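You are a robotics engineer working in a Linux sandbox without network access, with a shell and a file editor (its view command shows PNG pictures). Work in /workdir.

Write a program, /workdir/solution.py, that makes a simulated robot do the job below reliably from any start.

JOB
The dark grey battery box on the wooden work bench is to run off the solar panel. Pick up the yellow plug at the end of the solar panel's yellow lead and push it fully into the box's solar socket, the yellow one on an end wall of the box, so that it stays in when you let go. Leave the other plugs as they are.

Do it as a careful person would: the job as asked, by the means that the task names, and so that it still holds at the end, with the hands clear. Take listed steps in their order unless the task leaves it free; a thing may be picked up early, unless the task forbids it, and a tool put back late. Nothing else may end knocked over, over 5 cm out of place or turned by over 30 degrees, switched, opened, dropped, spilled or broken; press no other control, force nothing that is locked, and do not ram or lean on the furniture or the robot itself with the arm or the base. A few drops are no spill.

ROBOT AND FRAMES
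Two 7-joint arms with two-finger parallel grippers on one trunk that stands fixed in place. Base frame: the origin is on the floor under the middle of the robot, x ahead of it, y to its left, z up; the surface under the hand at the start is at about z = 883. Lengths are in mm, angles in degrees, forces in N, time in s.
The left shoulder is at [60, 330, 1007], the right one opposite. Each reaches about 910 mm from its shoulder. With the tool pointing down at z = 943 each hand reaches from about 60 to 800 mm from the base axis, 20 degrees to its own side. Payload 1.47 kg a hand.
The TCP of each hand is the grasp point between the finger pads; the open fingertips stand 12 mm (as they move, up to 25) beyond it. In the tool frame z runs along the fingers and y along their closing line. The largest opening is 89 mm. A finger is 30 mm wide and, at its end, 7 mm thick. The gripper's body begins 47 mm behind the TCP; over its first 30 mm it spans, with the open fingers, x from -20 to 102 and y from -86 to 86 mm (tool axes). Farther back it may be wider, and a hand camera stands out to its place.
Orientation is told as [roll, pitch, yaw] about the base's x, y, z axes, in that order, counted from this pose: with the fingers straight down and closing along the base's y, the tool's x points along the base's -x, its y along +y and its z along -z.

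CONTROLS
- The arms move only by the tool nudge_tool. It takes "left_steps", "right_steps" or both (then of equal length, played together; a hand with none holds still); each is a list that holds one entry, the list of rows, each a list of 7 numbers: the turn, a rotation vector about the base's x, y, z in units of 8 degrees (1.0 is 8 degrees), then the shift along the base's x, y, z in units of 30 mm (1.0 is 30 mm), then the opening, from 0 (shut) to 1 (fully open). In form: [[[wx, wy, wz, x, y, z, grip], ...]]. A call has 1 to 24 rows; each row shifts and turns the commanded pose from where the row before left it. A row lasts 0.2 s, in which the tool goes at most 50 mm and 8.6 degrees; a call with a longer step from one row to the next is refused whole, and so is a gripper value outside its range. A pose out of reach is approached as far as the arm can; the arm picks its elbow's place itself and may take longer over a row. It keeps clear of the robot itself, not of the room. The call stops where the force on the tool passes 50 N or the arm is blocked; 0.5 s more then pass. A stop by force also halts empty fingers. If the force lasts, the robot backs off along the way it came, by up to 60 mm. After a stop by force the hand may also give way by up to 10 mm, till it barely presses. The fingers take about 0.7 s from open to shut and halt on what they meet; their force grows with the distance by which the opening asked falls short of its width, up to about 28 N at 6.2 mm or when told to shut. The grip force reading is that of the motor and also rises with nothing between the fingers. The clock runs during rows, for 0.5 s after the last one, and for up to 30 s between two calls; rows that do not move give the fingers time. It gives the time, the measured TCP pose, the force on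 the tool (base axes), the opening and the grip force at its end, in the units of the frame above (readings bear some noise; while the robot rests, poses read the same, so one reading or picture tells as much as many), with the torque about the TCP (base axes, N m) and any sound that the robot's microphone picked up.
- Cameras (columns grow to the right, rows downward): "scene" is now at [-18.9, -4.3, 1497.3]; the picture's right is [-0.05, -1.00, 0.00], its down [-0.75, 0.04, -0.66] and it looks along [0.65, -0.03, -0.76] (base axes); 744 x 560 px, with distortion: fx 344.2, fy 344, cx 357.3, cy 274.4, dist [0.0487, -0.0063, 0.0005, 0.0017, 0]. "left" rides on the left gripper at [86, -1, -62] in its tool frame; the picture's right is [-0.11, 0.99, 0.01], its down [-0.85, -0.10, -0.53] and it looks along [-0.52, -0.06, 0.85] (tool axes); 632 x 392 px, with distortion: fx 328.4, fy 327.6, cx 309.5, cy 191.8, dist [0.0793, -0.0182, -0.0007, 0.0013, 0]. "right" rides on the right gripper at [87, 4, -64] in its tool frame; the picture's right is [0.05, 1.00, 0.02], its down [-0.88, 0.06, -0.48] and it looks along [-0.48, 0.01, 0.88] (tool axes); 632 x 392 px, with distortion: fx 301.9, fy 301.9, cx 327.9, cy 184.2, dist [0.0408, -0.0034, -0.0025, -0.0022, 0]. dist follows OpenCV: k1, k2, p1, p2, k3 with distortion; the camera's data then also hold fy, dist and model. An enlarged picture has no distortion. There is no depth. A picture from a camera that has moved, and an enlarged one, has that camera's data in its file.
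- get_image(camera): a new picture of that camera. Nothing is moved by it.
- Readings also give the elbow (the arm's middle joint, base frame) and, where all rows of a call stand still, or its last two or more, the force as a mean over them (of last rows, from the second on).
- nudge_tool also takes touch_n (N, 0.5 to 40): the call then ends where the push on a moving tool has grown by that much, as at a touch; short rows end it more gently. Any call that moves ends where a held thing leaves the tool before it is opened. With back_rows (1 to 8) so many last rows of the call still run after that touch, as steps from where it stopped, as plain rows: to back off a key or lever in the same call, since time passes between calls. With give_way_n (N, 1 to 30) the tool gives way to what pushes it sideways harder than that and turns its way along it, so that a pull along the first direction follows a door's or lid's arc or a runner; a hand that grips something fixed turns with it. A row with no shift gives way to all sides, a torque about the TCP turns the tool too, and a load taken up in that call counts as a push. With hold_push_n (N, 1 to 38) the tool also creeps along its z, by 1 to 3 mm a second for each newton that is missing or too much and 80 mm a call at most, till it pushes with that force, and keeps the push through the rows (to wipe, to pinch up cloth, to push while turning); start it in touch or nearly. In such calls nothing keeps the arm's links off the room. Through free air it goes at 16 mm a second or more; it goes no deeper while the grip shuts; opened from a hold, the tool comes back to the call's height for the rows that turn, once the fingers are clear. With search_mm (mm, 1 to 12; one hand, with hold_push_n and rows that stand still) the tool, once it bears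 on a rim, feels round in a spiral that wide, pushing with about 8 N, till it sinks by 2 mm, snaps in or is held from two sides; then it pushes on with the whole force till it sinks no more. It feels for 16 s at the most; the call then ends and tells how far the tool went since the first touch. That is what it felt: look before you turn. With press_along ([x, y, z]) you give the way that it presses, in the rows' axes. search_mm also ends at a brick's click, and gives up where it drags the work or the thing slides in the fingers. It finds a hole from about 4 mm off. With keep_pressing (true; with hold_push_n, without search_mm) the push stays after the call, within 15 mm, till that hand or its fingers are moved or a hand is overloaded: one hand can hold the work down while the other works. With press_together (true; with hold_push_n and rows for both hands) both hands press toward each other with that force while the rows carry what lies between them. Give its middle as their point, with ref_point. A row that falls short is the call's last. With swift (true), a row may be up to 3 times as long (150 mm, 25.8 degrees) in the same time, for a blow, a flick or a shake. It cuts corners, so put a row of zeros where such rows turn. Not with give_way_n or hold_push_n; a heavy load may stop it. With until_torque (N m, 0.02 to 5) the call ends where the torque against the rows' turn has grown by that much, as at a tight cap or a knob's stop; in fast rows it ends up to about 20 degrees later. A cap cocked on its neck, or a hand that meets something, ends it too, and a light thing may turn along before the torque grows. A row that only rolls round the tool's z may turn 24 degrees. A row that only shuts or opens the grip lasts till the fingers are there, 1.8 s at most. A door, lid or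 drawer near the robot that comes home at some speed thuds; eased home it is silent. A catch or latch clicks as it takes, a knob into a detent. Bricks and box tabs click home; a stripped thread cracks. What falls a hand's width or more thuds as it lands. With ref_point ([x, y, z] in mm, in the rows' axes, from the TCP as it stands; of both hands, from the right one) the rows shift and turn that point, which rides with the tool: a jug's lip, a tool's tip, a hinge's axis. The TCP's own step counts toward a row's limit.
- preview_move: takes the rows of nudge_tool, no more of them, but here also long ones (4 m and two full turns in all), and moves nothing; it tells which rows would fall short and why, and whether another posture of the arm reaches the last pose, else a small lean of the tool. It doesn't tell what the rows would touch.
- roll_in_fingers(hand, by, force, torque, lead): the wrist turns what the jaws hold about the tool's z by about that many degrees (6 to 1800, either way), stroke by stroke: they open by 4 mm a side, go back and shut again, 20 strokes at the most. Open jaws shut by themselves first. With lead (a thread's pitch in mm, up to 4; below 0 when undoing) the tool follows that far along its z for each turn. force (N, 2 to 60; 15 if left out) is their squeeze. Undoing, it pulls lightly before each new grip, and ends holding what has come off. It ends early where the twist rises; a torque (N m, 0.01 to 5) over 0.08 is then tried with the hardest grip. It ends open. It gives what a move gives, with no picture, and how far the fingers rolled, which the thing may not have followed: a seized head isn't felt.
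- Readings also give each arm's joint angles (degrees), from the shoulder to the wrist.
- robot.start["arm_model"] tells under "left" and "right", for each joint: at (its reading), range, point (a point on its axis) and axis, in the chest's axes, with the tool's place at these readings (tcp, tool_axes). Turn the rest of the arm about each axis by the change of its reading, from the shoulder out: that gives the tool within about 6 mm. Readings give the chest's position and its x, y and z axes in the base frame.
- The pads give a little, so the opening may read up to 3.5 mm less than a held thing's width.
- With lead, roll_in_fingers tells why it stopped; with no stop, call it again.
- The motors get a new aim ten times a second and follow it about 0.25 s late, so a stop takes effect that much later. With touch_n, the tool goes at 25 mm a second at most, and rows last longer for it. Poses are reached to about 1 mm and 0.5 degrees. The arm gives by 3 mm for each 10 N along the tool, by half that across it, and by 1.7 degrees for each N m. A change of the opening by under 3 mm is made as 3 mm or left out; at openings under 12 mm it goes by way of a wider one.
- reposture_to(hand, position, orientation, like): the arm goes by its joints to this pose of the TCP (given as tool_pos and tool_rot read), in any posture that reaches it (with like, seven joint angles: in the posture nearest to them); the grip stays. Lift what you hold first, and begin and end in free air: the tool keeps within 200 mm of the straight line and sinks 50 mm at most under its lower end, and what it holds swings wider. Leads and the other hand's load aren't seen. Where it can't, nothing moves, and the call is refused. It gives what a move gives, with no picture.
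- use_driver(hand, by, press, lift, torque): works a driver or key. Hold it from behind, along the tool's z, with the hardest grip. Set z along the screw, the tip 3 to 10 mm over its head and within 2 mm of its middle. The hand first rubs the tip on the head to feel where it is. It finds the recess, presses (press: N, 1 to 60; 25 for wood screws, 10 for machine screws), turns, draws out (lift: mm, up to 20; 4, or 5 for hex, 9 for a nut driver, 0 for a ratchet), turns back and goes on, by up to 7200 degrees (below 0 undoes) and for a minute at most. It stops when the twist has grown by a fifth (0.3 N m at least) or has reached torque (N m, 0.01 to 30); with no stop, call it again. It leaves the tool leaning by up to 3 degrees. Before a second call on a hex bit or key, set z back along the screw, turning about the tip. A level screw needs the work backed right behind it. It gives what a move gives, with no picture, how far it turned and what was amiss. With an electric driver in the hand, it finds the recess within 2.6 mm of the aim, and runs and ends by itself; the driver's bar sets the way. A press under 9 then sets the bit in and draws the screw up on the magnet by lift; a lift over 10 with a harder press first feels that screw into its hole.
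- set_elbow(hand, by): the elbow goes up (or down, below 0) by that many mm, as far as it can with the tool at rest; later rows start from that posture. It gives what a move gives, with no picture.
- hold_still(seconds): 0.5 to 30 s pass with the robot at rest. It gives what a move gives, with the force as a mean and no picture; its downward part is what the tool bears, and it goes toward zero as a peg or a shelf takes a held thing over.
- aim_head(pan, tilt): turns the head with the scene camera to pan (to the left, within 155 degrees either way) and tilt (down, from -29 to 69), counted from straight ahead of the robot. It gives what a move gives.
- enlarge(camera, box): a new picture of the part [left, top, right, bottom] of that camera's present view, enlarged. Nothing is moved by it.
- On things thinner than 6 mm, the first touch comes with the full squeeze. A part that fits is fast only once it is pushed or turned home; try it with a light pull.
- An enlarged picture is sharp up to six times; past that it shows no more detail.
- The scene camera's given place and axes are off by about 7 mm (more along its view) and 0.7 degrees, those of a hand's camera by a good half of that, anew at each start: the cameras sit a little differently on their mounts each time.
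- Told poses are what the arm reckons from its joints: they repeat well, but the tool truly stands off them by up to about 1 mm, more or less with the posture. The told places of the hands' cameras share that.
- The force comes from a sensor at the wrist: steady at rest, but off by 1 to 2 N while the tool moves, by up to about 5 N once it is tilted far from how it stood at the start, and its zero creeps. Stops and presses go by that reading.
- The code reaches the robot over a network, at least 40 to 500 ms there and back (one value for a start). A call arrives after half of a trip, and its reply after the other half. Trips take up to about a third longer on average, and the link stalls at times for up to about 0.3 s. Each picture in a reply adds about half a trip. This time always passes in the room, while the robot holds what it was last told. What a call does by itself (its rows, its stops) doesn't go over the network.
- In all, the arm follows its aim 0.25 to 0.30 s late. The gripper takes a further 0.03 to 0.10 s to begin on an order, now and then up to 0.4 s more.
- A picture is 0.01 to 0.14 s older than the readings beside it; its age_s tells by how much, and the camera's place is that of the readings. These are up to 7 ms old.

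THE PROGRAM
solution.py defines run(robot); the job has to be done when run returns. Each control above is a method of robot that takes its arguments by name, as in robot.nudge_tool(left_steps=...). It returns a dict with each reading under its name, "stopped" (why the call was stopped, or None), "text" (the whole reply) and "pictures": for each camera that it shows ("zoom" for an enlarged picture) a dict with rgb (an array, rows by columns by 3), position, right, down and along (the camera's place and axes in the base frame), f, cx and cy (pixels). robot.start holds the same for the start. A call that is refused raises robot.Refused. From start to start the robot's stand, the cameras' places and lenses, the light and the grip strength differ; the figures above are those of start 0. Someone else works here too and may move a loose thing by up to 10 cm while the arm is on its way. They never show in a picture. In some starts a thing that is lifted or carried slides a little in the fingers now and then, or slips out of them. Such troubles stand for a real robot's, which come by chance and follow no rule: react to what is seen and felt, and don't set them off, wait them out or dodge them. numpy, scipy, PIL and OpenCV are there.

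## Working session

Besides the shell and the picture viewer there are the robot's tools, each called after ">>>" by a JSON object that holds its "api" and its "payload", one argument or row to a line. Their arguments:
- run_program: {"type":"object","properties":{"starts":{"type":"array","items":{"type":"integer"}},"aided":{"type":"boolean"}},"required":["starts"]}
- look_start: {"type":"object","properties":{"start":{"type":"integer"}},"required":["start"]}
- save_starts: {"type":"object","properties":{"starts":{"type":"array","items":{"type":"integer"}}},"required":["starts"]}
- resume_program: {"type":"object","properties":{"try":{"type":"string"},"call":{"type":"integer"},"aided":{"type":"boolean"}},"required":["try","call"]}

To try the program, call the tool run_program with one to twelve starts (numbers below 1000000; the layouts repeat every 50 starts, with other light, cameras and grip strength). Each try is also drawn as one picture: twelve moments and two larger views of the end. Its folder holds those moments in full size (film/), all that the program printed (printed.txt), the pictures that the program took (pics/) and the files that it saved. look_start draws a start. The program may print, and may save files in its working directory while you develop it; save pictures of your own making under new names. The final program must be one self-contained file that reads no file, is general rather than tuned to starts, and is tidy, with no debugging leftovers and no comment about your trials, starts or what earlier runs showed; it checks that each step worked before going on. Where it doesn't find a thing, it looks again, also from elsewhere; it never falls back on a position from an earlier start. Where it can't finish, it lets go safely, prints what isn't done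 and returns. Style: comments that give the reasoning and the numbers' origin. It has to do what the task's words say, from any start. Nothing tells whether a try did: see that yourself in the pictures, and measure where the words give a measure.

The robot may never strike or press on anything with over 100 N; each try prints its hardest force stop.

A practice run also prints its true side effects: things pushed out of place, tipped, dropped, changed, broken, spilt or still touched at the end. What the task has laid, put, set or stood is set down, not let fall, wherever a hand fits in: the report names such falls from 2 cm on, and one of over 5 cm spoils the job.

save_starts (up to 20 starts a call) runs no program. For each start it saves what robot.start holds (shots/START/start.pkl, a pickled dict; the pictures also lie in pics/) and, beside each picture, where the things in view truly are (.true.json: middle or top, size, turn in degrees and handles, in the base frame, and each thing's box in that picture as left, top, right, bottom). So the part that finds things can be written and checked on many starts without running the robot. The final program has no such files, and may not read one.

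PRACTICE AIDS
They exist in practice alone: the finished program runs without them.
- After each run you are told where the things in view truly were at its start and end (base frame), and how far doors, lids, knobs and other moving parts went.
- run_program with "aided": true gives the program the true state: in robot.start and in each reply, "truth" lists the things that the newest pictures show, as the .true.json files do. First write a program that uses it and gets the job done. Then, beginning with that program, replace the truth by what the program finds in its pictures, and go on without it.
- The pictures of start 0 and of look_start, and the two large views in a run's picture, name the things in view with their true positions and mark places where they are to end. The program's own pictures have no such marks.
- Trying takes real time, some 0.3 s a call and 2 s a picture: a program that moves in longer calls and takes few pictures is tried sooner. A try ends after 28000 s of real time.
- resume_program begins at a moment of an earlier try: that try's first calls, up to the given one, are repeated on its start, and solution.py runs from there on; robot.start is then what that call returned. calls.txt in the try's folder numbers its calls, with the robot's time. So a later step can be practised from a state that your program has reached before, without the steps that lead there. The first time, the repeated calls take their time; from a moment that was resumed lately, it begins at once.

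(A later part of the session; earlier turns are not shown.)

```bash
cd /workdir && sed -n 1,520p solution.py
```

```text
"""Plug the solar panel's yellow lead into the battery box's yellow socket.

The left hand takes the plug off the bench from above, lies over on its side
and pushes the plug in. The box slides more easily than the plug goes home, so
the right hand holds it down meanwhile. That also puts the right camera above
the socket, while the left one looks along the plug from behind.

Things are found by their colour, and then measured by laying the outline of
their shape on the edges in an enlarged picture. Units: mm, degrees, N.
"""
import cv2
import numpy as np
from scipy import ndimage, optimize
from scipy.spatial.transform import Rotation

X, Y, Z = np.eye(3)

# Round parts as (distance behind the front, radius), measured in close pictures.
PLUG = [(0, 2.55), (9, 2.55), (9, 4.25), (10.3, 5.4), (31, 5.4), (31.6, 4.3),
        (32.3, 4.7), (42.6, 3.6), (43.4, 2.3)]
SOCKET = [(0, 2.85), (0, 4.52), (0, 11.45), (1.1, 12.4), (9.15, 12.4),
          (9.15, 14.3), (12, 14.3)]
RING = SOCKET[:2]               # the metal ring round the socket's hole
BARREL, PLUG_LENGTH, PLUG_RADIUS = 9.0, 44.0, 5.5

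# The box, measured from the middle of the socket's face: x along the end wall,
# away from the robot; y out of the socket; z up.
SOCKET_HEIGHT = 68.0            # above the bench
BOX_FOOTPRINT = np.array([[-105, -280], [30, 0]])
LID_SPOT = np.array([5, -30, 100.0])    # flat place between lid's end and handle

# From the robot's description. The bench's height only aims the first look.
ROUGH_BENCH = 883.0
LEFT_SHOULDER = np.array([60, 330, 1007.0])
FULL_OPENING = 89.0
PAD_HALF_WIDTH, FINGERTIP = 15.0, 25.0
HAND_RADIUS = 120.0             # takes in the gripper's body and its camera
REACH = 655.0                   # level, from the shoulder, fingers down at HOVER

NARROW = 19.0                   # opening with 4 mm to spare each side of the plug
HOVER = 70.0                    # over the grasp: clears the leads and the panel
LEAN = 5.0                      # of the plug in the hand; keeps the hand off the wall
PROUD = 5.0                     # of the plug's body; keeps the pads off the socket
HOLD_FORCE = 34.0               # on the lid, close to the 38 N the arm can keep up
MAX_PUSH = 38.0                 # push fits take up to about 35 N
ON_BODY, ON_LEAD = (9, 12.5), (1, 6)    # openings that the fingers read when shut on these
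HOME_GAP = 0.8                  # of bare barrel; the pictures measure it to about 0.4 mm

COARSE, FINE = 2.5, 1.2         # blur (px) for searching and for measuring edges
YELLOW = 0.28                   # yellowness that tells yellow plastic from the others


class Setback(Exception):
    """A step did not work out, so the job has to be taken up afresh."""


# ---------------------------------------------------------------- geometry

def unit(v):
    return v / np.linalg.norm(v, axis=-1, keepdims=True)


def turn(axis, degrees):
    return Rotation.from_rotvec(np.radians(degrees) * axis).as_matrix()


def heading(v):
    return np.degrees(np.arctan2(v[1], v[0]))


def level(degrees):
    """The level unit vector with this heading."""
    return turn(Z, degrees) @ X


def attitude(yaw, lean=0.0):
    """Tool axes with the fingers down, leaning forward toward the yaw."""
    return turn(Z, yaw) @ turn(Y, -lean) @ np.diag([-1.0, 1, -1])


def grid(*axes):
    return np.stack(np.meshgrid(*axes, indexing="ij"), -1).reshape(-1, len(axes))


def span(half, step):
    count = np.ceil(half / step)
    return np.arange(-count, count + 1) * step


def climb(score, count):
    """Nearest peak of a score over variables that are scaled to unit steps."""
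    simplex = np.vstack([np.zeros(count), np.eye(count)])
    best = optimize.minimize(lambda x: -score(x), simplex[0], method="Nelder-Mead",
                             options=dict(initial_simplex=simplex, xatol=0.03, fatol=1e-3))
    return -best.fun, best.x


# ------------------------------------------------------------------ seeing

def blur(image, sigma):
    return cv2.GaussianBlur(image, (0, 0), sigma)


def sample(image, uv):
    uv = uv.astype(np.float32)
    return cv2.remap(image, uv[..., 0], uv[..., 1], cv2.INTER_LINEAR)


class View:
    """An enlarged picture, which has no distortion, with its camera."""

    def __init__(self, picture, correction):
        self.rgb = picture["rgb"].astype(np.float32)
        self.eye = np.array(picture["position"], float) + correction
        self.axes = np.array([picture[k] for k in ("right", "down", "along")], float)
        self.f = picture["f"]
        self.centre = np.array([picture["cx"], picture["cy"]])
        # Yellow plastic gives 0.55 to 0.8 here (0.4 in deep shade), wood 0.2 to 0.4
        # and the other plastics about 0. The 6 calms the grain in dark places.
        r, g, b = cv2.split(blur(self.rgb, 1))
        self.yellow = (np.minimum(r, g) - b) / (np.maximum(r, g) + 6)
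        self.edges = {sigma: self._edges(sigma) for sigma in (COARSE, FINE)}

    def _edges(self, sigma):
        """Edge direction as cosine and sine of twice its angle, so that light to
        dark equals dark to light. Strength counts against the neighbourhood:
        a crisp edge stands out however faint it is, a soft shadow doesn't."""
        gy, gx = np.gradient(blur(np.sqrt(self.rgb + 4), sigma), axis=(0, 1))
        xx, yy, xy = (gx * gx).sum(2), (gy * gy).sum(2), (gx * gy).sum(2)
        energy = xx + yy + 1e-9
        scale = np.sqrt(energy * (blur(energy, 4 * sigma) + 4 * np.median(energy)))
        return (xx - yy) / scale, 2 * xy / scale

    def project(self, points):
        seen = (points - self.eye) @ self.axes.T
        return self.centre + self.f * seen[..., :2] / np.maximum(seen[..., 2:], 1)

    def at_height(self, uv, z):
        ray = np.append((uv - self.centre) / self.f, 1) @ self.axes
        return self.eye + ray * (z - self.eye[2]) / ray[2]

    def yellowness(self, points):
        """The mean over each row of points."""
        return sample(self.yellow, self.project(points).reshape(-1, points.shape[-2], 2)).mean(1)

    def match(self, outline, shifts, sigma):
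        """How well an outline lies on edges after each shift: about 0 by chance,
        about 1 where it all fits. An outline is an array of short strokes."""
        shifts = np.atleast_2d(shifts)
        ends = self.project(outline + shifts.mean(0))
        du, dv = (ends[:, 1] - ends[:, 0]).T
        length = np.hypot(du, dv) + 1e-9
        uv = self.project(outline[:, 0] + shifts[:, None])
        cos, sin = (sample(field, uv) for field in self.edges[sigma])
        return (cos @ ((dv * dv - du * du) / length) - sin @ (2 * du * dv / length)) / length.sum()


def strokes(points, directions):
    return np.stack([points, points + 0.1 * unit(directions)], 1)


def line(a, b, count):
    a, b = np.array(a, float), np.array(b, float)
    return strokes(np.linspace(a, b, count), b - a)


def round_outline(profile, axis, eye, step=0.7):
    """Visible rims and flanks of a round part whose front is at the origin and
    faces along the axis."""
    profile = np.array(profile)
    ahead = eye @ axis
    aside = eye - ahead * axis
    off_axis = np.linalg.norm(aside)
    parts = []
    for back, radius in profile:
        angle = np.linspace(0, 2 * np.pi, int(2 * np.pi * radius / step), endpoint=False)
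        radial = np.c_[np.cos(angle), np.sin(angle), 0 * angle]
        parts.append(strokes(radius * radial - back * Z, np.cross(Z, radial)))
    for (b0, r0), (b1, r1) in zip(profile, profile[1:]):
        if b1 - b0 < 1.2:
            continue
        # A cone's flanks are the two lines where the sight grazes it.
        cos = (r0 - (r1 - r0) / (b1 - b0) * (ahead + b0)) / off_axis
        if abs(cos) < 1:
            for side in (1, -1):
                radial = cos * X + side * np.sqrt(1 - cos * cos) * Y
                parts.append(line(r0 * radial - b0 * Z, r1 * radial - b1 * Z,
                                  int((b1 - b0) / step) + 2)[1:-1])
    outline = np.vstack(parts)
    points = outline[:, :1]
    sight = points + unit([off_axis, 0, ahead] - points) * np.arange(0.5, 30, 0.5)[:, None]
    solid = np.interp(-sight[..., 2], *profile.T, left=0, right=0)
    hidden = (np.hypot(sight[..., 0], sight[..., 1]) < solid - 0.05).any(1)
    return outline[~hidden] @ np.array([unit(aside), np.cross(axis, unit(aside)), axis])


def finger_outline(opening):
    """Both fingers as their own camera sees them, in tool axes: tip, back,
    knuckle's top, knuckle's back and pad's edge (y from the pad's face)."""
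    sides = [((14, 2.5, 24), (14, 6.3, 24)), ((15, 6.8, 21), (15, 6.8, 11)),
             ((6, 8.3, 15), (6, 12.4, 15)), ((8.8, 13.2, 10), (8.8, 13.2, -5)),
             ((10, 0, 24), (-12, 0, 24))]
    finger = np.vstack([line(a, b, 14) for a, b in sides]) + opening / 2 * Y
    return np.vstack([finger, finger * [1, -1, 1]])


def fit(view, outline_at, guess, across, along, yaws=(0,)):
    """Find a shape within so many mm of a guess, across and along the sight; its
    size in the picture tells the distance. outline_at(yaw, eye) draws it about
    the origin. Gives the score, the place and the yaw."""
    distance = np.linalg.norm(guess - view.eye)
    ray = unit(guess - view.eye)
    side = unit(np.cross(ray, view.axes[1]))
    basis = np.array([side, np.cross(ray, side), ray])
    steps = span(across, 2.2 * distance / view.f)
    plane = grid(steps, steps) @ basis[:2]
    found = []
    for yaw in yaws:
        outline = outline_at(yaw, view.eye - guess)[::2]
        for depth in span(along, 0.02 * distance):
            places = guess + depth * ray + plane
            scores = view.match(outline, places, COARSE)
            found.append((scores.max(), places[scores.argmax()], yaw))
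    score, place, yaw = max(found, key=lambda entry: entry[0])
    scaled = basis * [[0.2], [0.2], [1.5]]
    free = len(yaws) > 1

    def nearby(x):
        moved = place + x[:3] @ scaled
        # Without a limit to its distance, the outline shrinks onto its best edges.
        too_far = max(abs((moved - guess) @ ray) - along, 0)
        return view.match(outline @ turn(Z, free * x[3]).T, moved, sigma)[0] - 0.02 * too_far

    for sigma in (COARSE, FINE):
        outline = outline_at(yaw, view.eye - place)
        score, x = climb(nearby, 4)
        place, yaw = place + x[:3] @ scaled, yaw + free * x[3]
    return score, place, yaw


def fit_round(view, profile, guess, axis, across, along, yaws=(0,)):
    """Fit a round part that lies level. Gives the score, its front and its axis."""
    score, front, yaw = fit(view, lambda a, eye: round_outline(profile, turn(Z, a) @ axis, eye),
                            guess, across, along, yaws)
    return score, front, turn(Z, yaw) @ axis


def find_box(view):
    """Lay the box's near half on the dark grey in the head's picture. Gives a score,
    about 0.9 for the box, and where its socket then is, to within about 5 cm."""
    # Against the wood that fills the picture's lower half, so in any light, the box
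    # is dark, less red than wood in shade and less blue than the panel.
    colour = np.log(blur(view.rgb, 2) + 2)
    r, g, b = cv2.split(colour - np.median(colour[len(colour) // 2:], (0, 1)))
    grey = np.float32((g < -0.7) & (r - g < 0.03) & (b - g < 0.46))
    places = grid(range(400, 1000, 10), range(-500, 500, 10), [ROUGH_BENCH + SOCKET_HEIGHT])
    (front, _), (back, _) = BOX_FOOTPRINT
    half, top = range(-140, -10, 20), LID_SPOT[2]

    def share(*points):
        return sample(grey, view.project(places[:, None] + np.vstack(points))).mean(1)

    def wall_and_lid(ys):
        return share(grid([front], ys, np.arange(10 - SOCKET_HEIGHT, top, 20)),
                     grid(range(front + 10, back - 10, 20), ys, [top]))

    around = wall_and_lid([10, 25]) + share(grid([front - 35, front - 15], half, [-SOCKET_HEIGHT]),
                                            grid([back + 15, back + 35], half, [top]))
    scores = wall_and_lid(half) - around / 2
    return scores.max(), places[scores.argmax()]


def socket_blobs(view, z):
    """Where yellow blobs lie, if they are at height z. The yellowest come first,
    and those that lie against the dark box."""
    grey = view.rgb.mean(2)
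    scale = view.f / np.linalg.norm(view.at_height(np.array(grey.shape[::-1]) / 2, z) - view.eye)
    # A blur of 3 mm bridges the glint on the socket and fades the thin lead.
    yellow = blur(view.yellow, 3 * scale)
    peak = ndimage.maximum_filter(yellow, int(36 * scale))
    labels, _ = ndimage.label(yellow > 0.85 * peak)
    dark = blur(np.float32((view.yellow < 0.2) & (grey < np.percentile(grey, 90) / 2)), 15 * scale)
    blobs = []
    for v, u in np.argwhere((yellow == peak) & (yellow > 0.36)):
        middle = np.argwhere(labels == labels[v, u]).mean(0)[::-1]
        blobs.append((yellow[v, u] + min(dark[v, u], 0.15), view.at_height(middle, z)))
    return [place for _, place in sorted(blobs, key=lambda blob: -blob[0])]


class BenchMap:
    """A picture laid flat on the bench, at a pixel a mm, indexed [x, y]."""
    CORNER, SIZE = np.array([300, -350]), 700

    def __init__(self, view, bench):
        self.z = bench + PLUG_RADIUS
        ticks = np.arange(self.SIZE)
        points = grid(ticks + self.CORNER[0], ticks + self.CORNER[1], [self.z])
        uv = view.project(points).reshape(self.SIZE, self.SIZE, 2)
        colour = sample(view.yellow, uv)
        red, green, _ = cv2.split(sample(blur(view.rgb, 0.7), uv))
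        wood = cv2.medianBlur((255 * colour.clip(0, 1)).astype(np.uint8), 41) / np.float32(255)
        usual = np.median(wood[wood > 0.08])
        self.yellow = np.clip((colour - np.maximum(wood, usual) - 0.05) / 0.2, 0, 1)
        light = green / (cv2.medianBlur(green.astype(np.uint8), 41) + np.float32(1))
        self.dark = np.clip((0.8 - light) / 0.4, 0, 1) * (1 - self.yellow) * (wood > 0.08)
        # Whatever is greyer, redder or much darker than the wood around it, but
        # for the shade under the yellow plug itself.
        self.clutter = np.float32((colour < 0.6 * wood) | (wood < 0.08) | (green < 0.55 * red)
                                  | (light < 0.45) & (blur(self.yellow, 2) < 0.05))

    def pixel(self, point):
        return tuple(int(c) for c in (point[:2] - self.CORNER)[::-1])

    def read(self, layer, points):
        index = np.moveaxis(points[..., :2] - self.CORNER, -1, 0)
        return ndimage.map_coordinates(layer, index, order=1)

    def find_plug(self, socket_seen_at):
        """Tip and axis of the thick yellow end of the lead, or None."""
        offsets = grid(span(36, 1), span(36, 1), [0])
        scores = []
        yaws = np.arange(0, 360, 7.5)
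        for yaw in yaws:
            ahead, aside = offsets @ level(yaw), abs(offsets @ level(yaw + 90))
            # From the body's middle: it is all yellow, so is the thinner end behind
            # it, the barrel looks dark, and there is little yellow beside or before it.
            body, tail, barrel, beside, before = ((part / part.sum()).reshape(73, 73) for part in (
                (abs(ahead) < 10) & (aside < 4.8),
                (ahead < -11) & (ahead > -32) & (aside < 2.2),
                (ahead > 12) & (ahead < 19) & (aside < 2.5),
                (abs(ahead) < 11) & (aside > 7.5) & (aside < 11),
                (ahead > 12) & (ahead < 21) & (aside < 6)))
            scores.append(cv2.filter2D(self.yellow, -1, body + 0.2 * (tail - before) - 0.15 * beside)
                          + cv2.filter2D(self.dark, -1, 0.2 * barrel))
        scores = np.array(scores)
        sx, sy = np.clip(socket_seen_at[:2] - self.CORNER, 35, self.SIZE).astype(int)
        scores[:, sx - 35:sx + 35, sy - 25:sy + 12] = 0
        k, x, y = np.unravel_index(scores.argmax(), scores.shape)
        if scores[k, x, y] < 1.0:       # of 1.4; a bare lead gives about 0.95
            return None
        axis = level(yaws[k])
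        middle = np.append(self.CORNER + [x, y], self.z)
        tip = middle + 20 * axis
        cv2.line(self.clutter, self.pixel(middle), self.pixel(tip), 0, 12)  # the barrel is no obstacle
        return tip, axis

    def holds(self, tip, axis):
        """Places to take hold of: the plug's body, then on along its lead. Yields
        the length from the tip, the place and the direction toward the tip."""
        for length in (20, 15, 25, 10, 30, 5):
            yield length, tip - length * axis, axis
        yellow = blur(self.yellow, 1.2)
        place = tip - PLUG_LENGTH * axis
        for length in np.arange(PLUG_LENGTH + 5, 330, 5):     # up to half of the lead
            ways = np.array([turn(Z, bend) @ axis for bend in span(36, 6)])
            support = self.read(yellow, place - ways[:, None] * np.arange(3, 16, 2)[:, None]).mean(1)
            if support.max() < 0.15:
                return
            axis = unit(ways[support > 0.95 * support.max()].mean(0))
            place = place - 5 * axis
            if length > PLUG_LENGTH + PAD_HALF_WIDTH:
                yield length, place, axis

    def room(self, tip, axis):
        """A layer with the distance to the nearest thing that stays where it is when
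        the plug is shifted. The far half of its own lead is one of them."""
        staying = blur(self.yellow, 1)
        for _, place, _ in self.holds(tip, axis):
            cv2.circle(staying, self.pixel(place), 22, 0, cv2.FILLED)
        return ndimage.distance_transform_edt(np.maximum(self.clutter, staying) < 0.5)

    def pads_fit(self, place, axis):
        """Whether both fingers come down on bare wood there. They stand 9.5 to
        16.5 mm from the middle; a lead under one would hold them too high."""
        frame = np.array([axis, np.cross(Z, axis)])
        under = grid(span(PAD_HALF_WIDTH + 1, 1), span(17, 1))
        pads = under[abs(under[:, 1]) >= 11]
        return (self.read(self.clutter, place + under @ frame).sum() < 6
                and (self.read(self.yellow, place + pads @ frame) > 0.6).sum() < 6)


# ------------------------------------------------------------------ moving

class Link:
    """The robot, with its newest readings."""

    def __init__(self, robot):
        self.robot, self.readings = robot, robot.start

    def do(self, control, **arguments):
        try:
            reply = getattr(self.robot, control)(**arguments)
        except self.robot.Refused as refusal:
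            raise Setback(f"{control} was refused: {refusal}")
        if "left_tool_pos" in reply:
            self.readings = reply
        return reply

    def enlarge(self, camera, middle, half_width, correction):
        height, width = self.robot.start["pictures"][camera]["rgb"].shape[:2]
        half_width = np.clip(half_width, width / 12, width / 2)    # sharp up to six times
        half = np.array([half_width, half_width * height / width])
        middle = np.clip(middle, half, [width, height] - half)
        box = [int(edge) for edge in (*(middle - half), *(middle + half))]
        return View(self.do("enlarge", camera=camera, box=box)["pictures"]["zoom"], correction)


class Hand:
    def __init__(self, link, name):
        self.link, self.name = link, name
        self.asked_opening = NARROW
        self.trail = []                 # poses in free air that lead back out
        self.lens = link.robot.start["pictures"][name]
        self.camera_place = (self.lens["position"] - self.pos) @ self.rot
        self.camera_axes = np.array([self.lens[k] for k in ("right", "down", "along")]) @ self.rot
        self.camera_error = np.zeros(3)
        self.unloaded = np.zeros(3)

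    def read(self, key):
        return np.array(self.link.readings[f"{self.name}_{key}"], float)

    @property
    def pos(self):
        return self.read("tool_pos")

    @property
    def rot(self):
        return Rotation.from_euler("xyz", self.read("tool_rot"), degrees=True).as_matrix() @ attitude(0)

    @property
    def holding(self):
        return self.asked_opening == 0 and self.read("opening") > 1

    def nudge(self, shift=(0, 0, 0), rotation=(0, 0, 0), rows=1, **options):
        """Shift and turn in equal rows. Gives why it was stopped, or None."""
        row = [float(v) for v in (*np.divide(rotation, 8 * rows), *np.divide(shift, 30 * rows),
                                  self.asked_opening / FULL_OPENING)]
        for done in range(0, rows, 24):
            steps = {f"{self.name}_steps": [[row] * min(24, rows - done)]}
            stopped = self.link.do("nudge_tool", **steps, **options)["stopped"]
            if stopped:
                return stopped
        return None

    def move(self, pos, rot=None, step=35.0, **options):
        """Go straight to a pose through free air."""
        shift = pos - self.pos
        rotation = np.zeros(3)
        if rot is not None:
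            rotation = np.degrees(Rotation.from_matrix(rot @ self.rot.T).as_rotvec())
        rows = int(max(np.linalg.norm(shift) / step, np.linalg.norm(rotation) / 7.5)) + 1
        stopped = self.nudge(shift, rotation, rows, **options)
        if stopped:
            raise Setback(stopped)

    def travel(self, pos, rot, **options):
        """Move, noting the way back. The arm lets its elbow sag toward the bench
        as the upper arm (joint 3) rolls, so the elbow is raised again."""
        self.trail.append((self.pos, self.rot))
        self.move(pos, rot, **options)
        self.raise_elbow()

    def raise_elbow(self):
        if abs(self.read("joint angles")[2]) > 10:
            self.link.do("set_elbow", hand=self.name, by=200)

    def retrace(self, keep=0):
        """Go back the way the hand came, till so many poses are left of it."""
        while len(self.trail) > keep:
            self.step_back()

    def step_back(self, **options):
        self.move(*self.trail[-1], **options)
        self.trail.pop()
        self.raise_elbow()

    def settle(self, pos, rot=None, within=0.6):
        """Move, then take up the 1 mm by which the arm may miss."""
        self.move(pos, rot, step=15)
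        for _ in range(5):
            if abs(pos - self.pos).max() < within:
                return
            self.nudge(0.7 * (pos - self.pos))
        if np.linalg.norm(pos - self.pos) > 2.5:
            raise Setback(f"the {self.name} hand does not get to its place")

    def feel(self, shift, force, step=1.5):
        """Creep on until something is touched. Tells whether it was."""
        return bool(self.nudge(shift, rows=int(np.linalg.norm(shift) / step) + 1, touch_n=force))

    def tare(self):
        """Note the sensor's zero, which changes with the hand's tilt."""
        self.nudge(rows=3)
        self.unloaded = self.read("mean force")

    def grip(self, opening):
        self.asked_opening = opening
        self.nudge()

    def look(self, point, half_width):
        """An enlarged picture that shows so many mm to either side of a point."""
        seen = self.camera_axes @ ((point - self.pos) @ self.rot - self.camera_place - self.camera_error)
        slope = seen[:2] / seen[2]
        stretch = 1 + self.lens["dist"][0] * slope @ slope
        middle = self.lens["f"] * slope * stretch + [self.lens["cx"], self.lens["cy"]]
        return self.link.enlarge(self.name, middle, half_width * self.lens["f"] / seen[2],
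                                 self.rot @ self.camera_error)

    def calibrate(self):
        """The camera's told place is off by several mm, and the hole forgives only
        one. Where the hand's own fingers appear tells where the camera really is."""
        middle = np.array([8, 0, 16.0])
        guess = self.pos + self.rot @ middle
        view = self.look(guess, 46)
        outline = (finger_outline(self.read("opening")) - middle) @ self.rot.T
        score, place, _ = fit(view, lambda yaw, eye: outline, guess, 13, 26)
        if score > 0.8:
            self.camera_error += (guess - place) @ self.rot
        return score > 0.8
```

```bash
cd /workdir && sed -n 520,1117p solution.py
```

```text
# ----------------------------------------------------------------- the job

class Job:
    def __init__(self, robot):
        self.link = Link(robot)
        self.left, self.right = Hand(self.link, "left"), Hand(self.link, "right")
        self.ready = False
        self.socket = self.box = None   # middle of the socket's face; the box's axes
        self.scene_error = np.zeros(3)
        self.viewpoint = 0              # from which the plug is looked for
        self.tip = self.lean = None     # of the held plug, in the left tool's axes
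        self.over_bench = 0             # length of the left trail above the grasp
        self.beside_box = 0             # and its length before the socket
        self.pressing = False           # the right hand bears on the lid
        self.in_socket = False          # the plug is in far enough to stay by itself
        self.push_limit = MAX_PUSH      # lowered once the plug has snapped in
        self.hemmed_in = 0              # times the fingers did not get down beside it

    @property
    def out(self):
        return self.box[:, 1]

    @property
    def bench(self):
        return self.socket[2] - SOCKET_HEIGHT

    # ---- getting ready and getting clear

    def get_ready(self):
        """Calibrate each camera with the hand tipped back, so that bare bench is
        behind its fingers, then park the hands out of the head's sight."""
        for hand, side, park in ((self.right, -1, (np.array([330, -330, 1200]), attitude(0))),
                                 (self.left, 1, (np.array([330, 280, 1150]), attitude(20)))):
            for y, lean in ((170, -22), (230, -30), (130, -10)):
                hand.move(np.array([330, side * y, 1150]), attitude(0, lean))
                if hand.calibrate():
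                    break
            else:
                raise Setback(f"the {hand.name} camera does not show the fingers")
            hand.move(*park)
            hand.raise_elbow()
        self.ready = True

    def lift_off_box(self):
        """Under the push the arm's aim lies some 35 mm inside the lid, so the hand
        only rises once that has been taken back."""
        if self.pressing:
            self.right.nudge(85 * Z, rows=8)
            self.pressing = False

    def get_clear(self):
        """Take both hands back to their parking places the way they came. A plug
        still in the fingers is set down where it was picked up."""
        if self.left.holding and self.in_socket:
            self.let_go()
        if self.left.holding:
            self.left.retrace(keep=self.over_bench)
            self.set_down()
        self.left.asked_opening = NARROW
        self.left.retrace()
        self.lift_off_box()
        self.right.retrace()

    def set_down(self):
        hand = self.left
        above = hand.pos
        hand.move(np.append(above[:2], self.bench + FINGERTIP + 14), step=15)
        hand.feel(-20 * Z, 3)
        hand.grip(NARROW)
        hand.move(np.append(above[:2], self.bench + FINGERTIP + HOVER))

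    # ---- finding the socket

    def survey(self, pan=0, tilt=42):
        """The head's view of the work; the tilt aims 660 mm ahead on the bench."""
        self.link.do("aim_head", pan=pan, tilt=tilt)
        lens = self.link.robot.start["pictures"]["scene"]
        return self.link.enlarge("scene", np.array([lens["cx"], lens["cy"]]), 0.46 * lens["f"],
                                 self.scene_error)

    @staticmethod
    def sight_socket(hand, guess, out, depth):
        """The socket's face and axis as a hand's camera sees them, or None. Its
        white and black neighbours have the same shape, so the colour must suit too."""
        view = hand.look(guess - 5 * out, 36)
        score, face, axis = fit_round(view, SOCKET, guess, out, 7, depth, span(18, 3))
        core = face + grid(span(6, 3), [-1, -4], span(6, 3)) @ [np.cross(axis, Z), axis, Z]
        if score > 0.6 and view.yellowness(core)[0] > YELLOW:
            return face, axis
        return None

    def search_socket(self, hand, guess, out, depth):
        """The same from a guess that may be a hand's width off."""
        for blob in socket_blobs(hand.look(guess, 130), guess[2])[:3]:
            found = self.sight_socket(hand, blob + 5 * out, out, depth)
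            if found:
                return found
        return None

    def take_socket(self, face, out):
        self.socket, self.box = face, turn(Z, heading(out) - 90)

    def find_socket(self):
        """The head finds the box; the left hand goes to look at its end wall."""
        boxes = []
        for pan, tilt in ((0, 42), (-18, 38), (18, 38)):
            view = self.survey(pan, tilt)
            boxes.append((*find_box(view), view))
            if boxes[-1][0] > 0.7:
                break
        score, guess, view = max(boxes, key=lambda box: box[0])
        if score < 0.35:
            raise Setback("the battery box is not to be seen")
        # From over the open bench, aslant, so that face and flank both show.
        for stand in ([-120, 130, 110], [-100, 90, 130], [-160, 160, 100]):
            self.left.travel(guess + stand, attitude(0, 25))
            found = self.search_socket(self.left, guess, Y, 45)
            self.left.retrace()
            if found:
                self.take_socket(*found)
                self.calibrate_head(view)
                return
        raise Setback("the yellow socket is not to be seen")

    def calibrate_head(self, view):
        """The errors of the head's camera put things 1 to 4 cm out of place. The
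        socket, once it is measured from close by, tells by how much."""
        middle = self.socket - 5 * self.out
        for blob in socket_blobs(view, middle[2]):
            if np.linalg.norm(middle - blob) < 60:
                self.scene_error += middle - blob
                return

    # ---- picking the plug up

    def view_from_hand(self, stand):
        self.left.travel(self.socket + stand, attitude(5, 10))
        view = self.left.look(self.left.pos - 250 * Z, 400)
        self.left.retrace()
        return view

    def find_plug(self):
        """Look with the head, else with the left hand from high up. A viewpoint is
        kept until it shows no plug, or one that isn't there."""
        viewpoints = [(self.survey, 0, 42), (self.survey, 14, 46), (self.view_from_hand, [-230, 150, 190]),
                      (self.survey, -12, 38), (self.view_from_hand, [-130, 70, 190])]
        for _ in viewpoints:
            look, *aim = viewpoints[self.viewpoint % len(viewpoints)]
            view = look(*aim)
            bench = BenchMap(view, self.bench)
            found = bench.find_plug(view.at_height(view.project(self.socket), bench.z))
            if found:
                return (bench, *found)
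            self.viewpoint += 1
        raise Setback("the yellow plug is not to be seen")

    def open_ground(self, place, margin=0):
        """Whether the left hand gets there from above, at any yaw, clear of the box."""
        local = ((place - self.socket) @ self.box)[:2]
        from_box = np.linalg.norm(local - np.clip(local, *BOX_FOOTPRINT))
        from_shoulder = np.linalg.norm((place - LEFT_SHOULDER)[:2])
        return from_box > HAND_RADIUS + margin and 330 < from_shoulder < REACH - margin

    @staticmethod
    def wrist_yaw(place, yaw):
        """A tool yaw as seen from the shoulder. The last joint's stop lies at 0,
        and it has to be cleared on the same side as at the socket."""
        return (yaw - heading(place - LEFT_SHOULDER)) % 360

    def hover(self, pos, yaw, lean):
        """From the parking place to above a grasp, turning away from the stop."""
        here = heading(-self.left.rot[:, 0])
        there = heading(pos - LEFT_SHOULDER) + self.wrist_yaw(pos, yaw)
        if abs(there - here) > 120:
            self.left.travel((self.left.pos + pos) / 2, attitude((here + there) / 2))
        self.left.travel(pos, attitude(yaw, lean))
        self.over_bench = len(self.left.trail)
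        self.left.trail.append((self.left.pos, self.left.rot))

    def sight_plug(self, tip, axis, within, yaws):
        view = self.left.look(tip - PLUG_LENGTH / 2 * axis, 40 + 1.8 * within)
        score, tip, axis = fit_round(view, PLUG, tip, axis, within, 6, yaws)
        if score < 0.55 or view.yellowness(tip - np.outer(range(12, 44, 3), axis))[0] < YELLOW:
            self.viewpoint += 1
            raise Setback("the plug is no longer where it was seen")
        # The bench's height tells the distance better than the plug's size does.
        half = PLUG_LENGTH / 2 * axis
        return view.at_height(view.project(tip - half), self.bench + PLUG_RADIUS) + half, axis

    def sight_lead(self, place, along):
        view = self.left.look(place, 60)
        strips = place + span(14, 0.5)[:, None, None] * np.cross(Z, along) + span(6, 2)[:, None] * along
        yellower = view.yellowness(strips)
        yellower -= np.median(yellower)
        if yellower.max() < 0.1:
            self.viewpoint += 1
            raise Setback("the lead is no longer where it was seen")
        return strips[yellower > 0.7 * yellower.max()].mean((0, 1))

    def close_on(self, pos, rot, widths):
        """Set the fingertips on the bench and shut them on something this wide."""
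        hand = self.left
        hand.settle(pos + 9 * Z, rot)
        if not hand.feel(-15 * Z, 3, step=1):
            raise Setback("the fingers do not feel the bench")
        if hand.pos[2] < pos[2] + 3.5:          # else they stand on a lead, 4 to 5 mm thick
            hand.grip(0)
            if widths[0] < hand.read("opening") < widths[1]:
                self.hemmed_in = 0
                return
            hand.grip(NARROW)
        self.hemmed_in += 1
        raise Setback("the fingers did not get a proper hold")

    @staticmethod
    def grasp_pose(tip, axis):
        """The plug points away from the camera and its front stands out of the
        pads. The lower, rear corner of the pads is on the bench."""
        rot = attitude(heading(axis), LEAN)
        pos = tip - (BARREL + PROUD) * axis - rot @ [-PAD_HALF_WIDTH, 0, FINGERTIP]
        pos[2] = tip[2] - PLUG_RADIUS - (rot @ [PAD_HALF_WIDTH, 0, FINGERTIP])[2]
        return pos, rot

    def grasp_plug(self, tip, axis):
        hand = self.left
        self.hover(self.grasp_pose(tip, axis)[0] + HOVER * Z, heading(axis), LEAN)
        tip, axis = self.sight_plug(tip, axis, 18, span(12, 3))
        pos, rot = self.grasp_pose(tip, axis)
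        hand.move(pos + 22 * Z, rot, step=20)
        tip, axis = self.sight_plug(tip, axis, 4, span(3, 3))
        self.close_on(*self.grasp_pose(tip, axis), ON_BODY)
        self.tip = (tip - hand.pos) @ hand.rot * [1, 0, 1]      # the pads centre it
        self.lean = LEAN

    def free_spot(self, bench, tip, axis, length):
        """Where to take a hold that lies this length behind the tip, so that the
        plug has room round it, and the heading that the plug then has."""
        room, middle = bench.room(tip, axis), tip - PLUG_LENGTH / 2 * axis
        ticks = np.arange(0, bench.SIZE, 15)
        spots = []
        for place in grid(ticks + bench.CORNER[0], ticks + bench.CORNER[1], [bench.z]):
            if not self.open_ground(place, margin=40):
                continue
            # Keep out from under the right arm, but no farther off than that needs.
            astray = max(abs((place - self.socket) @ self.out - 210) - 50, 0)
            if length < PLUG_LENGTH:
                # A turn to suit the wrist only lasts if the lead is drawn round after it.
                ways, draw = heading(place - LEFT_SHOULDER) + np.array([65, 90, 115]), 50
            else:
                ways, draw = [heading(middle - place)], -50     # on its lead it just trails
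            for way in ways:
                # The hand stays near the free spot, even if the plug then falls short.
                target = place - min(length - PLUG_LENGTH / 2, 150) * level(way)
                patch = place + grid(span(28, 4), span(20, 4), [0]) @ turn(Z, way).T
                # In mm of way; a mm less room round the patch weighs as much as 10.
                cost = (np.linalg.norm(place - middle - draw * level(way)) + 5 * astray
                        - 10 * min(bench.read(room, patch).min(), 35)
                        + 500 * bench.read(bench.yellow, patch).mean())
                spots.append((not self.open_ground(target), cost, target, way))
        return min(spots, key=lambda spot: spot[:2])[2:]

    def tow(self, way):
        """Go along a way of (x, y, z, yaw) for as long as the lead stays slack. The
        panel slides at 2 N, which the sensor only tells at rest: hence the stages."""
        hand = self.left
        for a, b in zip(way, way[1:]):
            for stage in np.linspace(a, b, int(np.linalg.norm(b - a) / 20) + 2)[1:]:
                hand.move(stage[:3], attitude(stage[3]), step=12)
                if np.linalg.norm(hand.read("contact_force") - hand.unloaded) > 1.5:
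                    return

    def shift_plug(self, bench, tip, axis):
        """Lay the plug where it can be picked up, when it points the wrong way for
        the wrist, lies against another lead or is out of reach. It is taken by
        its body or else by the nearest free piece of its lead."""
        hand = self.left
        holds = [(length, place, along) for length, place, along in bench.holds(tip, axis)
                 if self.open_ground(place) and bench.pads_fit(place, along)]
        if not holds:
            self.viewpoint += 1
            raise Setback("neither the plug nor its lead can be got at")
        length, place, along = holds[3 * self.hemmed_in % len(holds)]    # elsewhere after a miss
        by_body = length < PLUG_LENGTH
        target, way = self.free_spot(bench, tip, axis, length)
        swing = np.clip((way - heading(along) + 180) % 360 - 180, -150, 150)
        # The pads work either way round: take the way that suits the wrist.
        yaw = min((heading(along), heading(along) + 180),
                  key=lambda yaw: abs(self.wrist_yaw(place, yaw) + swing / 2 - 170))
        down = self.bench + FINGERTIP
        self.hover(np.append(place[:2], down + HOVER), yaw, 0)
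        hand.tare()
        if by_body:
            tip, true_axis = self.sight_plug(tip, axis, 18, span(12, 3))
            place, yaw = tip - length * true_axis, yaw + heading(true_axis) - heading(axis)
        else:
            place = self.sight_lead(place, along)
        self.close_on(np.append(place[:2], down), attitude(yaw), ON_BODY if by_body else ON_LEAD)
        # High enough for what trails behind to ride over the other leads.
        height = down + np.clip(0.5 * length, 15, HOVER)
        self.tow(np.array([[*place[:2], down, yaw], [*place[:2], height, yaw],
                           [*target[:2], height, yaw + swing]]))
        self.set_down()
        hand.retrace()

    def pick_up(self):
        for _ in range(5):
            bench, tip, axis = self.find_plug()
            place = self.grasp_pose(tip, axis)[0]
            if (not self.hemmed_in and self.open_ground(place) and bench.pads_fit(place, axis)
                    and 18 < self.wrist_yaw(place, heading(axis)) < 190):
                self.grasp_plug(tip, axis)
                return
            print("Laying the plug where it can be picked up.")
            self.shift_plug(bench, tip, axis)
        raise Setback("the plug does not come to lie free")

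    # ---- holding the box

    def hold_box(self):
        """Press on the lid with a corner of the shut fingers. The hand is rolled so
        that its camera hangs over the socket and its body stays out of the way."""
        hand = self.right
        rot = attitude(10, 45) @ turn(Z, 130)
        corner = rot @ [-PAD_HALF_WIDTH, -7, FINGERTIP]
        hand.asked_opening = 0
        hand.travel(np.array([430, -300, 1200]), attitude(-70))
        # A last look, from far enough out for the lid's edge not to hide the socket.
        hand.travel(self.socket + self.box @ (LID_SPOT + [-60, 20, 70]) - corner, rot)
        found = (self.sight_socket(hand, self.socket, self.out, 5)
                 or self.search_socket(hand, self.socket, self.out, 5))
        if not found:
            self.box = None
            raise Setback("the box is no longer where it was seen")
        self.take_socket(np.append(found[0][:2], self.socket[2]), found[1])
        contact = self.socket + self.box @ LID_SPOT - corner
        hand.travel(contact + 15 * Z, rot)
        self.pressing = True
        if not hand.feel(-28 * Z, 4, step=3):
            raise Setback("the right hand does not feel the lid")
        # The loaded arm creeps forward; pressing a little backward evens that out.
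        # Pressing a little toward the plug braces the box against the push.
        hand.nudge(rows=6, hold_push_n=HOLD_FORCE, press_along=[-0.1, 0.15, -1], keep_pressing=True)
        if hand.read("contact_force")[2] < 0.6 * HOLD_FORCE:
            raise Setback("the right hand does not bear on the lid")

    # ---- plugging in

    def plug_pose(self, offset, rot=None):
        """The left tool's pose that puts the plug's tip at an offset from the hole,
        in the box's axes. Unless told otherwise, the plug is in line with the hole
        and the hand lies over by 80 degrees, which keeps its wrist off the bench."""
        if rot is None:
            rot = self.box @ turn(Y, -80) @ attitude(-90, self.lean)
        return self.socket + self.box @ offset - rot @ self.tip, rot

    def tip_offset(self):
        return (self.left.pos + self.left.rot @ self.tip - self.socket) @ self.box

    def carry(self):
        """First tip the hand forward, then roll it over, still turned a little to
        the left: so the wrist never straightens, where the arm would swing about."""
        hand = self.left
        hand.step_back(step=20)
        lying = self.plug_pose(np.zeros(3))[1]
        for offset, rot in (([-160, 130, 50], attitude(20, 35)),
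                            ([-110, 92, 50], turn(Z, 25) @ lying @ turn(Z, -40)),
                            ([-10, 42, 45], lying)):
            self.check_hold()
            hand.travel(*self.plug_pose(offset, rot))
        self.beside_box = len(hand.trail)

    def check_hold(self):
        if self.left.read("opening") < ON_BODY[0]:
            raise Setback("the plug has slipped out")

    def sight_held_plug(self, behind, above):
        """Measure how the plug sits now, as it may slide and pivot between the pads.
        Each camera alone leaves this open, so one pose has to suit both."""
        pos, rot = self.left.pos, self.left.rot

        def scorer(tip, lean):
            front, axis = pos + rot @ tip, rot @ turn(Y, lean) @ -X
            whole = round_outline(PLUG, axis, behind.eye - front)
            nose = round_outline(PLUG, axis, above.eye - front, step=0.4)
            nose = nose[nose[:, 0] @ axis > -BARREL - 3.5]      # the pad hides the rest
            collar = grid([-BARREL - 1, -BARREL - 2], span(4.5, 1.5)) @ [axis, np.cross(Z, axis)]

            def score(shifts, sigma, pivot=0):
                places = front + np.atleast_2d(shifts) @ rot.T
                twist = turn(rot[:, 1], pivot).T
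                colour = np.clip(above.yellowness(places[:, None] + collar) - 0.3, 0, 0.2)
                return (behind.match(whole @ twist, places, sigma) + above.match(nose @ twist, places, sigma)
                        + (sigma == COARSE) * 2.5 * colour)
            return score

        def refine(tip, lean):
            for sigma in (COARSE, FINE):
                score = scorer(tip, lean)
                quality, x = climb(lambda x: score(0.25 * x[:3], sigma, x[3])[0], 4)
                tip, lean = tip + 0.25 * x[:3], lean + x[3]
            return quality, tip, lean

        shifts = grid(span(8, 0.5), [0], span(8, 0.5))
        found = []
        for lean in self.lean + span(15, 2.5):
            scores = scorer(self.tip, lean)(shifts, COARSE)
            found.append((scores.max(), self.tip + shifts[scores.argmax()], lean))
        # The score has side peaks a few degrees apart, so several finds are refined.
        found.sort(key=lambda entry: -entry[0])
        quality, tip, lean = max((refine(*entry[1:]) for entry in found[:5]), key=lambda entry: entry[0])
        # Leaning less, the hand would meet the wall; more, the wrist straightens.
        if quality < 0.8 or not -2 < lean < 18 or tip[2] > FINGERTIP + 6:
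            raise Setback("the plug has slid too far in the fingers")
        self.tip, self.lean = tip, lean

    def sight_ring(self):
        """The left camera's place, and where it sees the ring round the hole. From
        12 mm off that shows between the fingers, unless the picture's lower edge
        cuts it off. From higher up and farther back it shows beside them."""
        hand = self.left
        for stand, enough in (([0, 12, 0], 1.3), ([-28, 12, 46], 1.1), ([-50, 20, 46], 0.8)):
            hand.move(*self.plug_pose(stand), step=12)
            self.check_hold()
            view = hand.look(self.socket, 55)
            score, ring, _ = fit_round(view, RING, self.socket, self.out, 7, 8)
            if score > enough:          # a whole, crisp ring gives about 1.8
                return view.eye, ring
        raise Setback("the socket's hole does not show clearly")

    def take_aim(self):
        """Measure hole and plug close together and with the same two cameras, so
        that what errors these still have drop out."""
        hand = self.left
        eye, ring = self.sight_ring()
        hand.move(*self.plug_pose([0, 12, 0]), step=12)
        behind = hand.look(hand.pos + hand.rot @ [-12, 0, 22], 48)
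        above = self.right.look(self.socket + 10 * self.out, 46)
        score, face, out = fit_round(above, SOCKET, self.socket, self.out, 8, 8, span(3, 1.5))
        if score < 0.6:
            raise Setback("the socket does not show clearly beside the plug")
        # The hole is where the left sight line comes closest to the right one.
        sights = np.array([ring - eye, above.eye - face]).T
        hole = ring + np.linalg.lstsq(sights, face - ring, rcond=None)[0][0] * sights[:, 0]
        self.take_socket(hole, out)
        self.right.camera_error += (hole - face) @ self.right.rot
        above.eye += hole - face
        self.sight_held_plug(behind, above)

    def enter(self):
        """Push the barrel into the hole, whose mouth guides it from 1.3 mm off.
        Sliding round on the face would roll the plug out of the fingers, so a miss
        is drawn back and aimed anew, at last a little to one side or another."""
        hand = self.left
        hand.trail.append((hand.pos, hand.rot))
        for x, z in ((0, 0), (0, 0), (-1.2, 0), (0, 1.2), (0, -1.2), (1.2, 0)):
            self.take_aim()
            hand.trail.append((hand.pos, hand.rot))
            hand.settle(*self.plug_pose([x, 2, z]), within=0.4)
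            hand.tare()
            hand.feel(self.box @ [-1, -9, 0], 5)
            self.push()
            if self.in_socket:
                return
            hand.step_back(step=6)
        raise Setback("the barrel does not find the hole")

    def load(self):
        return (self.left.read("contact_force") - self.left.unloaded) @ self.box

    def push(self):
        """Push in short steps until the plug snaps in, and a little more to seat it.
        The loaded arm gives way along the wall by a third of each step, which would
        jam the barrel; so each step takes that back, gives way to side force and
        steers back into line."""
        start, hardest, snapped = self.tip_offset(), 0, False
        # Past barrel and collar it is the box that moves. From 25 N on it does, until
        # the right arm has taken up the rest, so a tight plug is given 10 mm for that.
        deepest = -BARREL - PROUD - (0 if self.in_socket else 10)
        for _ in range(40):
            self.check_hold()
            force, offset = self.load(), self.tip_offset()
            hardest = max(hardest, force[1])
            if "snap" in str(self.link.readings.get("heard")):
                snapped, self.push_limit, deepest = True, hardest + 3, offset[1] - PROUD
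            # At 12 N the tip reads 2.5 mm deep or more in the hole, 1 mm on the face.
            missed = force[1] > 12 and offset[1] > -1.9
            if missed or force[1] > self.push_limit or offset[1] < deepest:
                break
            step = 0.25 * force - 0.4 * (offset - start / 2) - 0.7 * X
            step[1] = -2
            if self.left.nudge(self.box @ step):
                break
        self.ease_off()
        self.socket = self.socket + min(self.tip_offset()[1] + BARREL, 0) * self.out
        self.in_socket = self.in_socket or snapped or (not missed and self.resists_pull())

    def ease_off(self):
        """Take the load off the arm, so that nothing springs when the fingers open."""
        for _ in range(6):
            force = self.load()
            if abs(force).max() < 2:
                return
            self.left.nudge(self.box @ [0.25 * force[0] + 0.2 * force[1], 0.6 * force[1], 0.25 * force[2]])

    def resists_pull(self):
        """Pull with 1.5 to 3 N, well under the 5 N that the loosest plug takes."""
        start = self.tip_offset()[1]
        for _ in range(10):
            self.left.nudge(self.box @ [0.35, 1, 0])
            if self.load()[1] < -1.5:
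                self.left.nudge(self.box @ [-0.7, -2, 0])
                return True
            if self.tip_offset()[1] > start + 2.5:
                break
        return False

    def let_go(self):
        """Open, and draw the fingers off the plug along their own length. The way in
        is now taken by the plug, so the way out leads on along the wall and up."""
        hand = self.left
        hand.grip(NARROW + 2)
        off = hand.pos - 42 * hand.rot[:, 2] + 3 * self.out
        hand.trail[self.beside_box:] = [(off + self.box @ [-30, 15, 35], hand.rot)]
        hand.move(off, step=10)

    def gap_left(self):
        """How much of the barrel still shows, seen from above with the hand off."""
        view = self.right.look(self.socket + 12 * self.out, 50)
        score, face, out = fit_round(view, SOCKET[2:], self.socket, self.out, 12, 6, span(6, 2))
        if score < 0.5:
            raise Setback("the socket does not show clearly")
        self.take_socket(np.append(face[:2], self.socket[2]), out)
        gaps = np.arange(-1, BARREL, 0.1)
        body = round_outline(PLUG[2:], -out, view.eye - face + BARREL * out)
        shifts = grid(span(0.6, 0.15), gaps - BARREL) @ [np.cross(out, Z), out]
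        scores = view.match(body, face + shifts, FINE).reshape(-1, len(gaps)).max(0)
        # Shape and colour add up to 0.9 or more on a plug, to 0.5 at most on wood.
        if scores.max() + view.yellowness(face + np.outer(range(10, 30, 2), out))[0] < 0.72:
            self.in_socket, self.push_limit = False, MAX_PUSH
            raise Setback("the plug has not stayed in the socket")
        return gaps[scores.argmax()]

    def release(self):
        """Let go and look. If the plug slid back in the fingers before it was home,
        take it anew where it stands and push on."""
        hand = self.left
        for enough in (HOME_GAP / 2, HOME_GAP, HOME_GAP):       # in doubt, push once more
            self.let_go()
            gap = self.gap_left()
            if gap < enough:
                return
            self.tip[0] = -PAD_HALF_WIDTH - PROUD - BARREL
            hand.settle(*self.plug_pose([0, gap - BARREL, 0]))
            hand.grip(0)
            self.push_limit = min(self.push_limit + 3, MAX_PUSH)
            self.push()
        self.let_go()

    def attempt(self):
        """One go at the whole job. Tells whether the plug is fully home."""
        if not self.ready:
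            self.get_ready()
        self.get_clear()
        if self.box is None:
            self.find_socket()
        self.pick_up()
        self.hold_box()
        self.carry()
        self.enter()
        self.release()
        self.left.retrace(keep=self.over_bench + 1)
        self.lift_off_box()
        home = self.gap_left() < HOME_GAP       # now with no hand on anything
        self.right.retrace(keep=1)
        return home


def run(robot):
    job = Job(robot)
    for _ in range(15):
        try:
            home = job.attempt()
        except Setback as setback:
            print(f"Setback: {setback}.")
            if job.in_socket:
                break
        else:
            print("Done: the yellow plug is home in the solar socket." if home else
                  "Not done: the yellow plug is in the solar socket, but not fully.")
            return
    try:
        job.get_clear()
    except Setback as setback:
        print(f"The hands could not be taken back: {setback}.")
    print("Not checked: the yellow plug is in the solar socket, but may not be home." if job.in_socket else
          "Not done: the yellow plug is not in the solar socket.")
```

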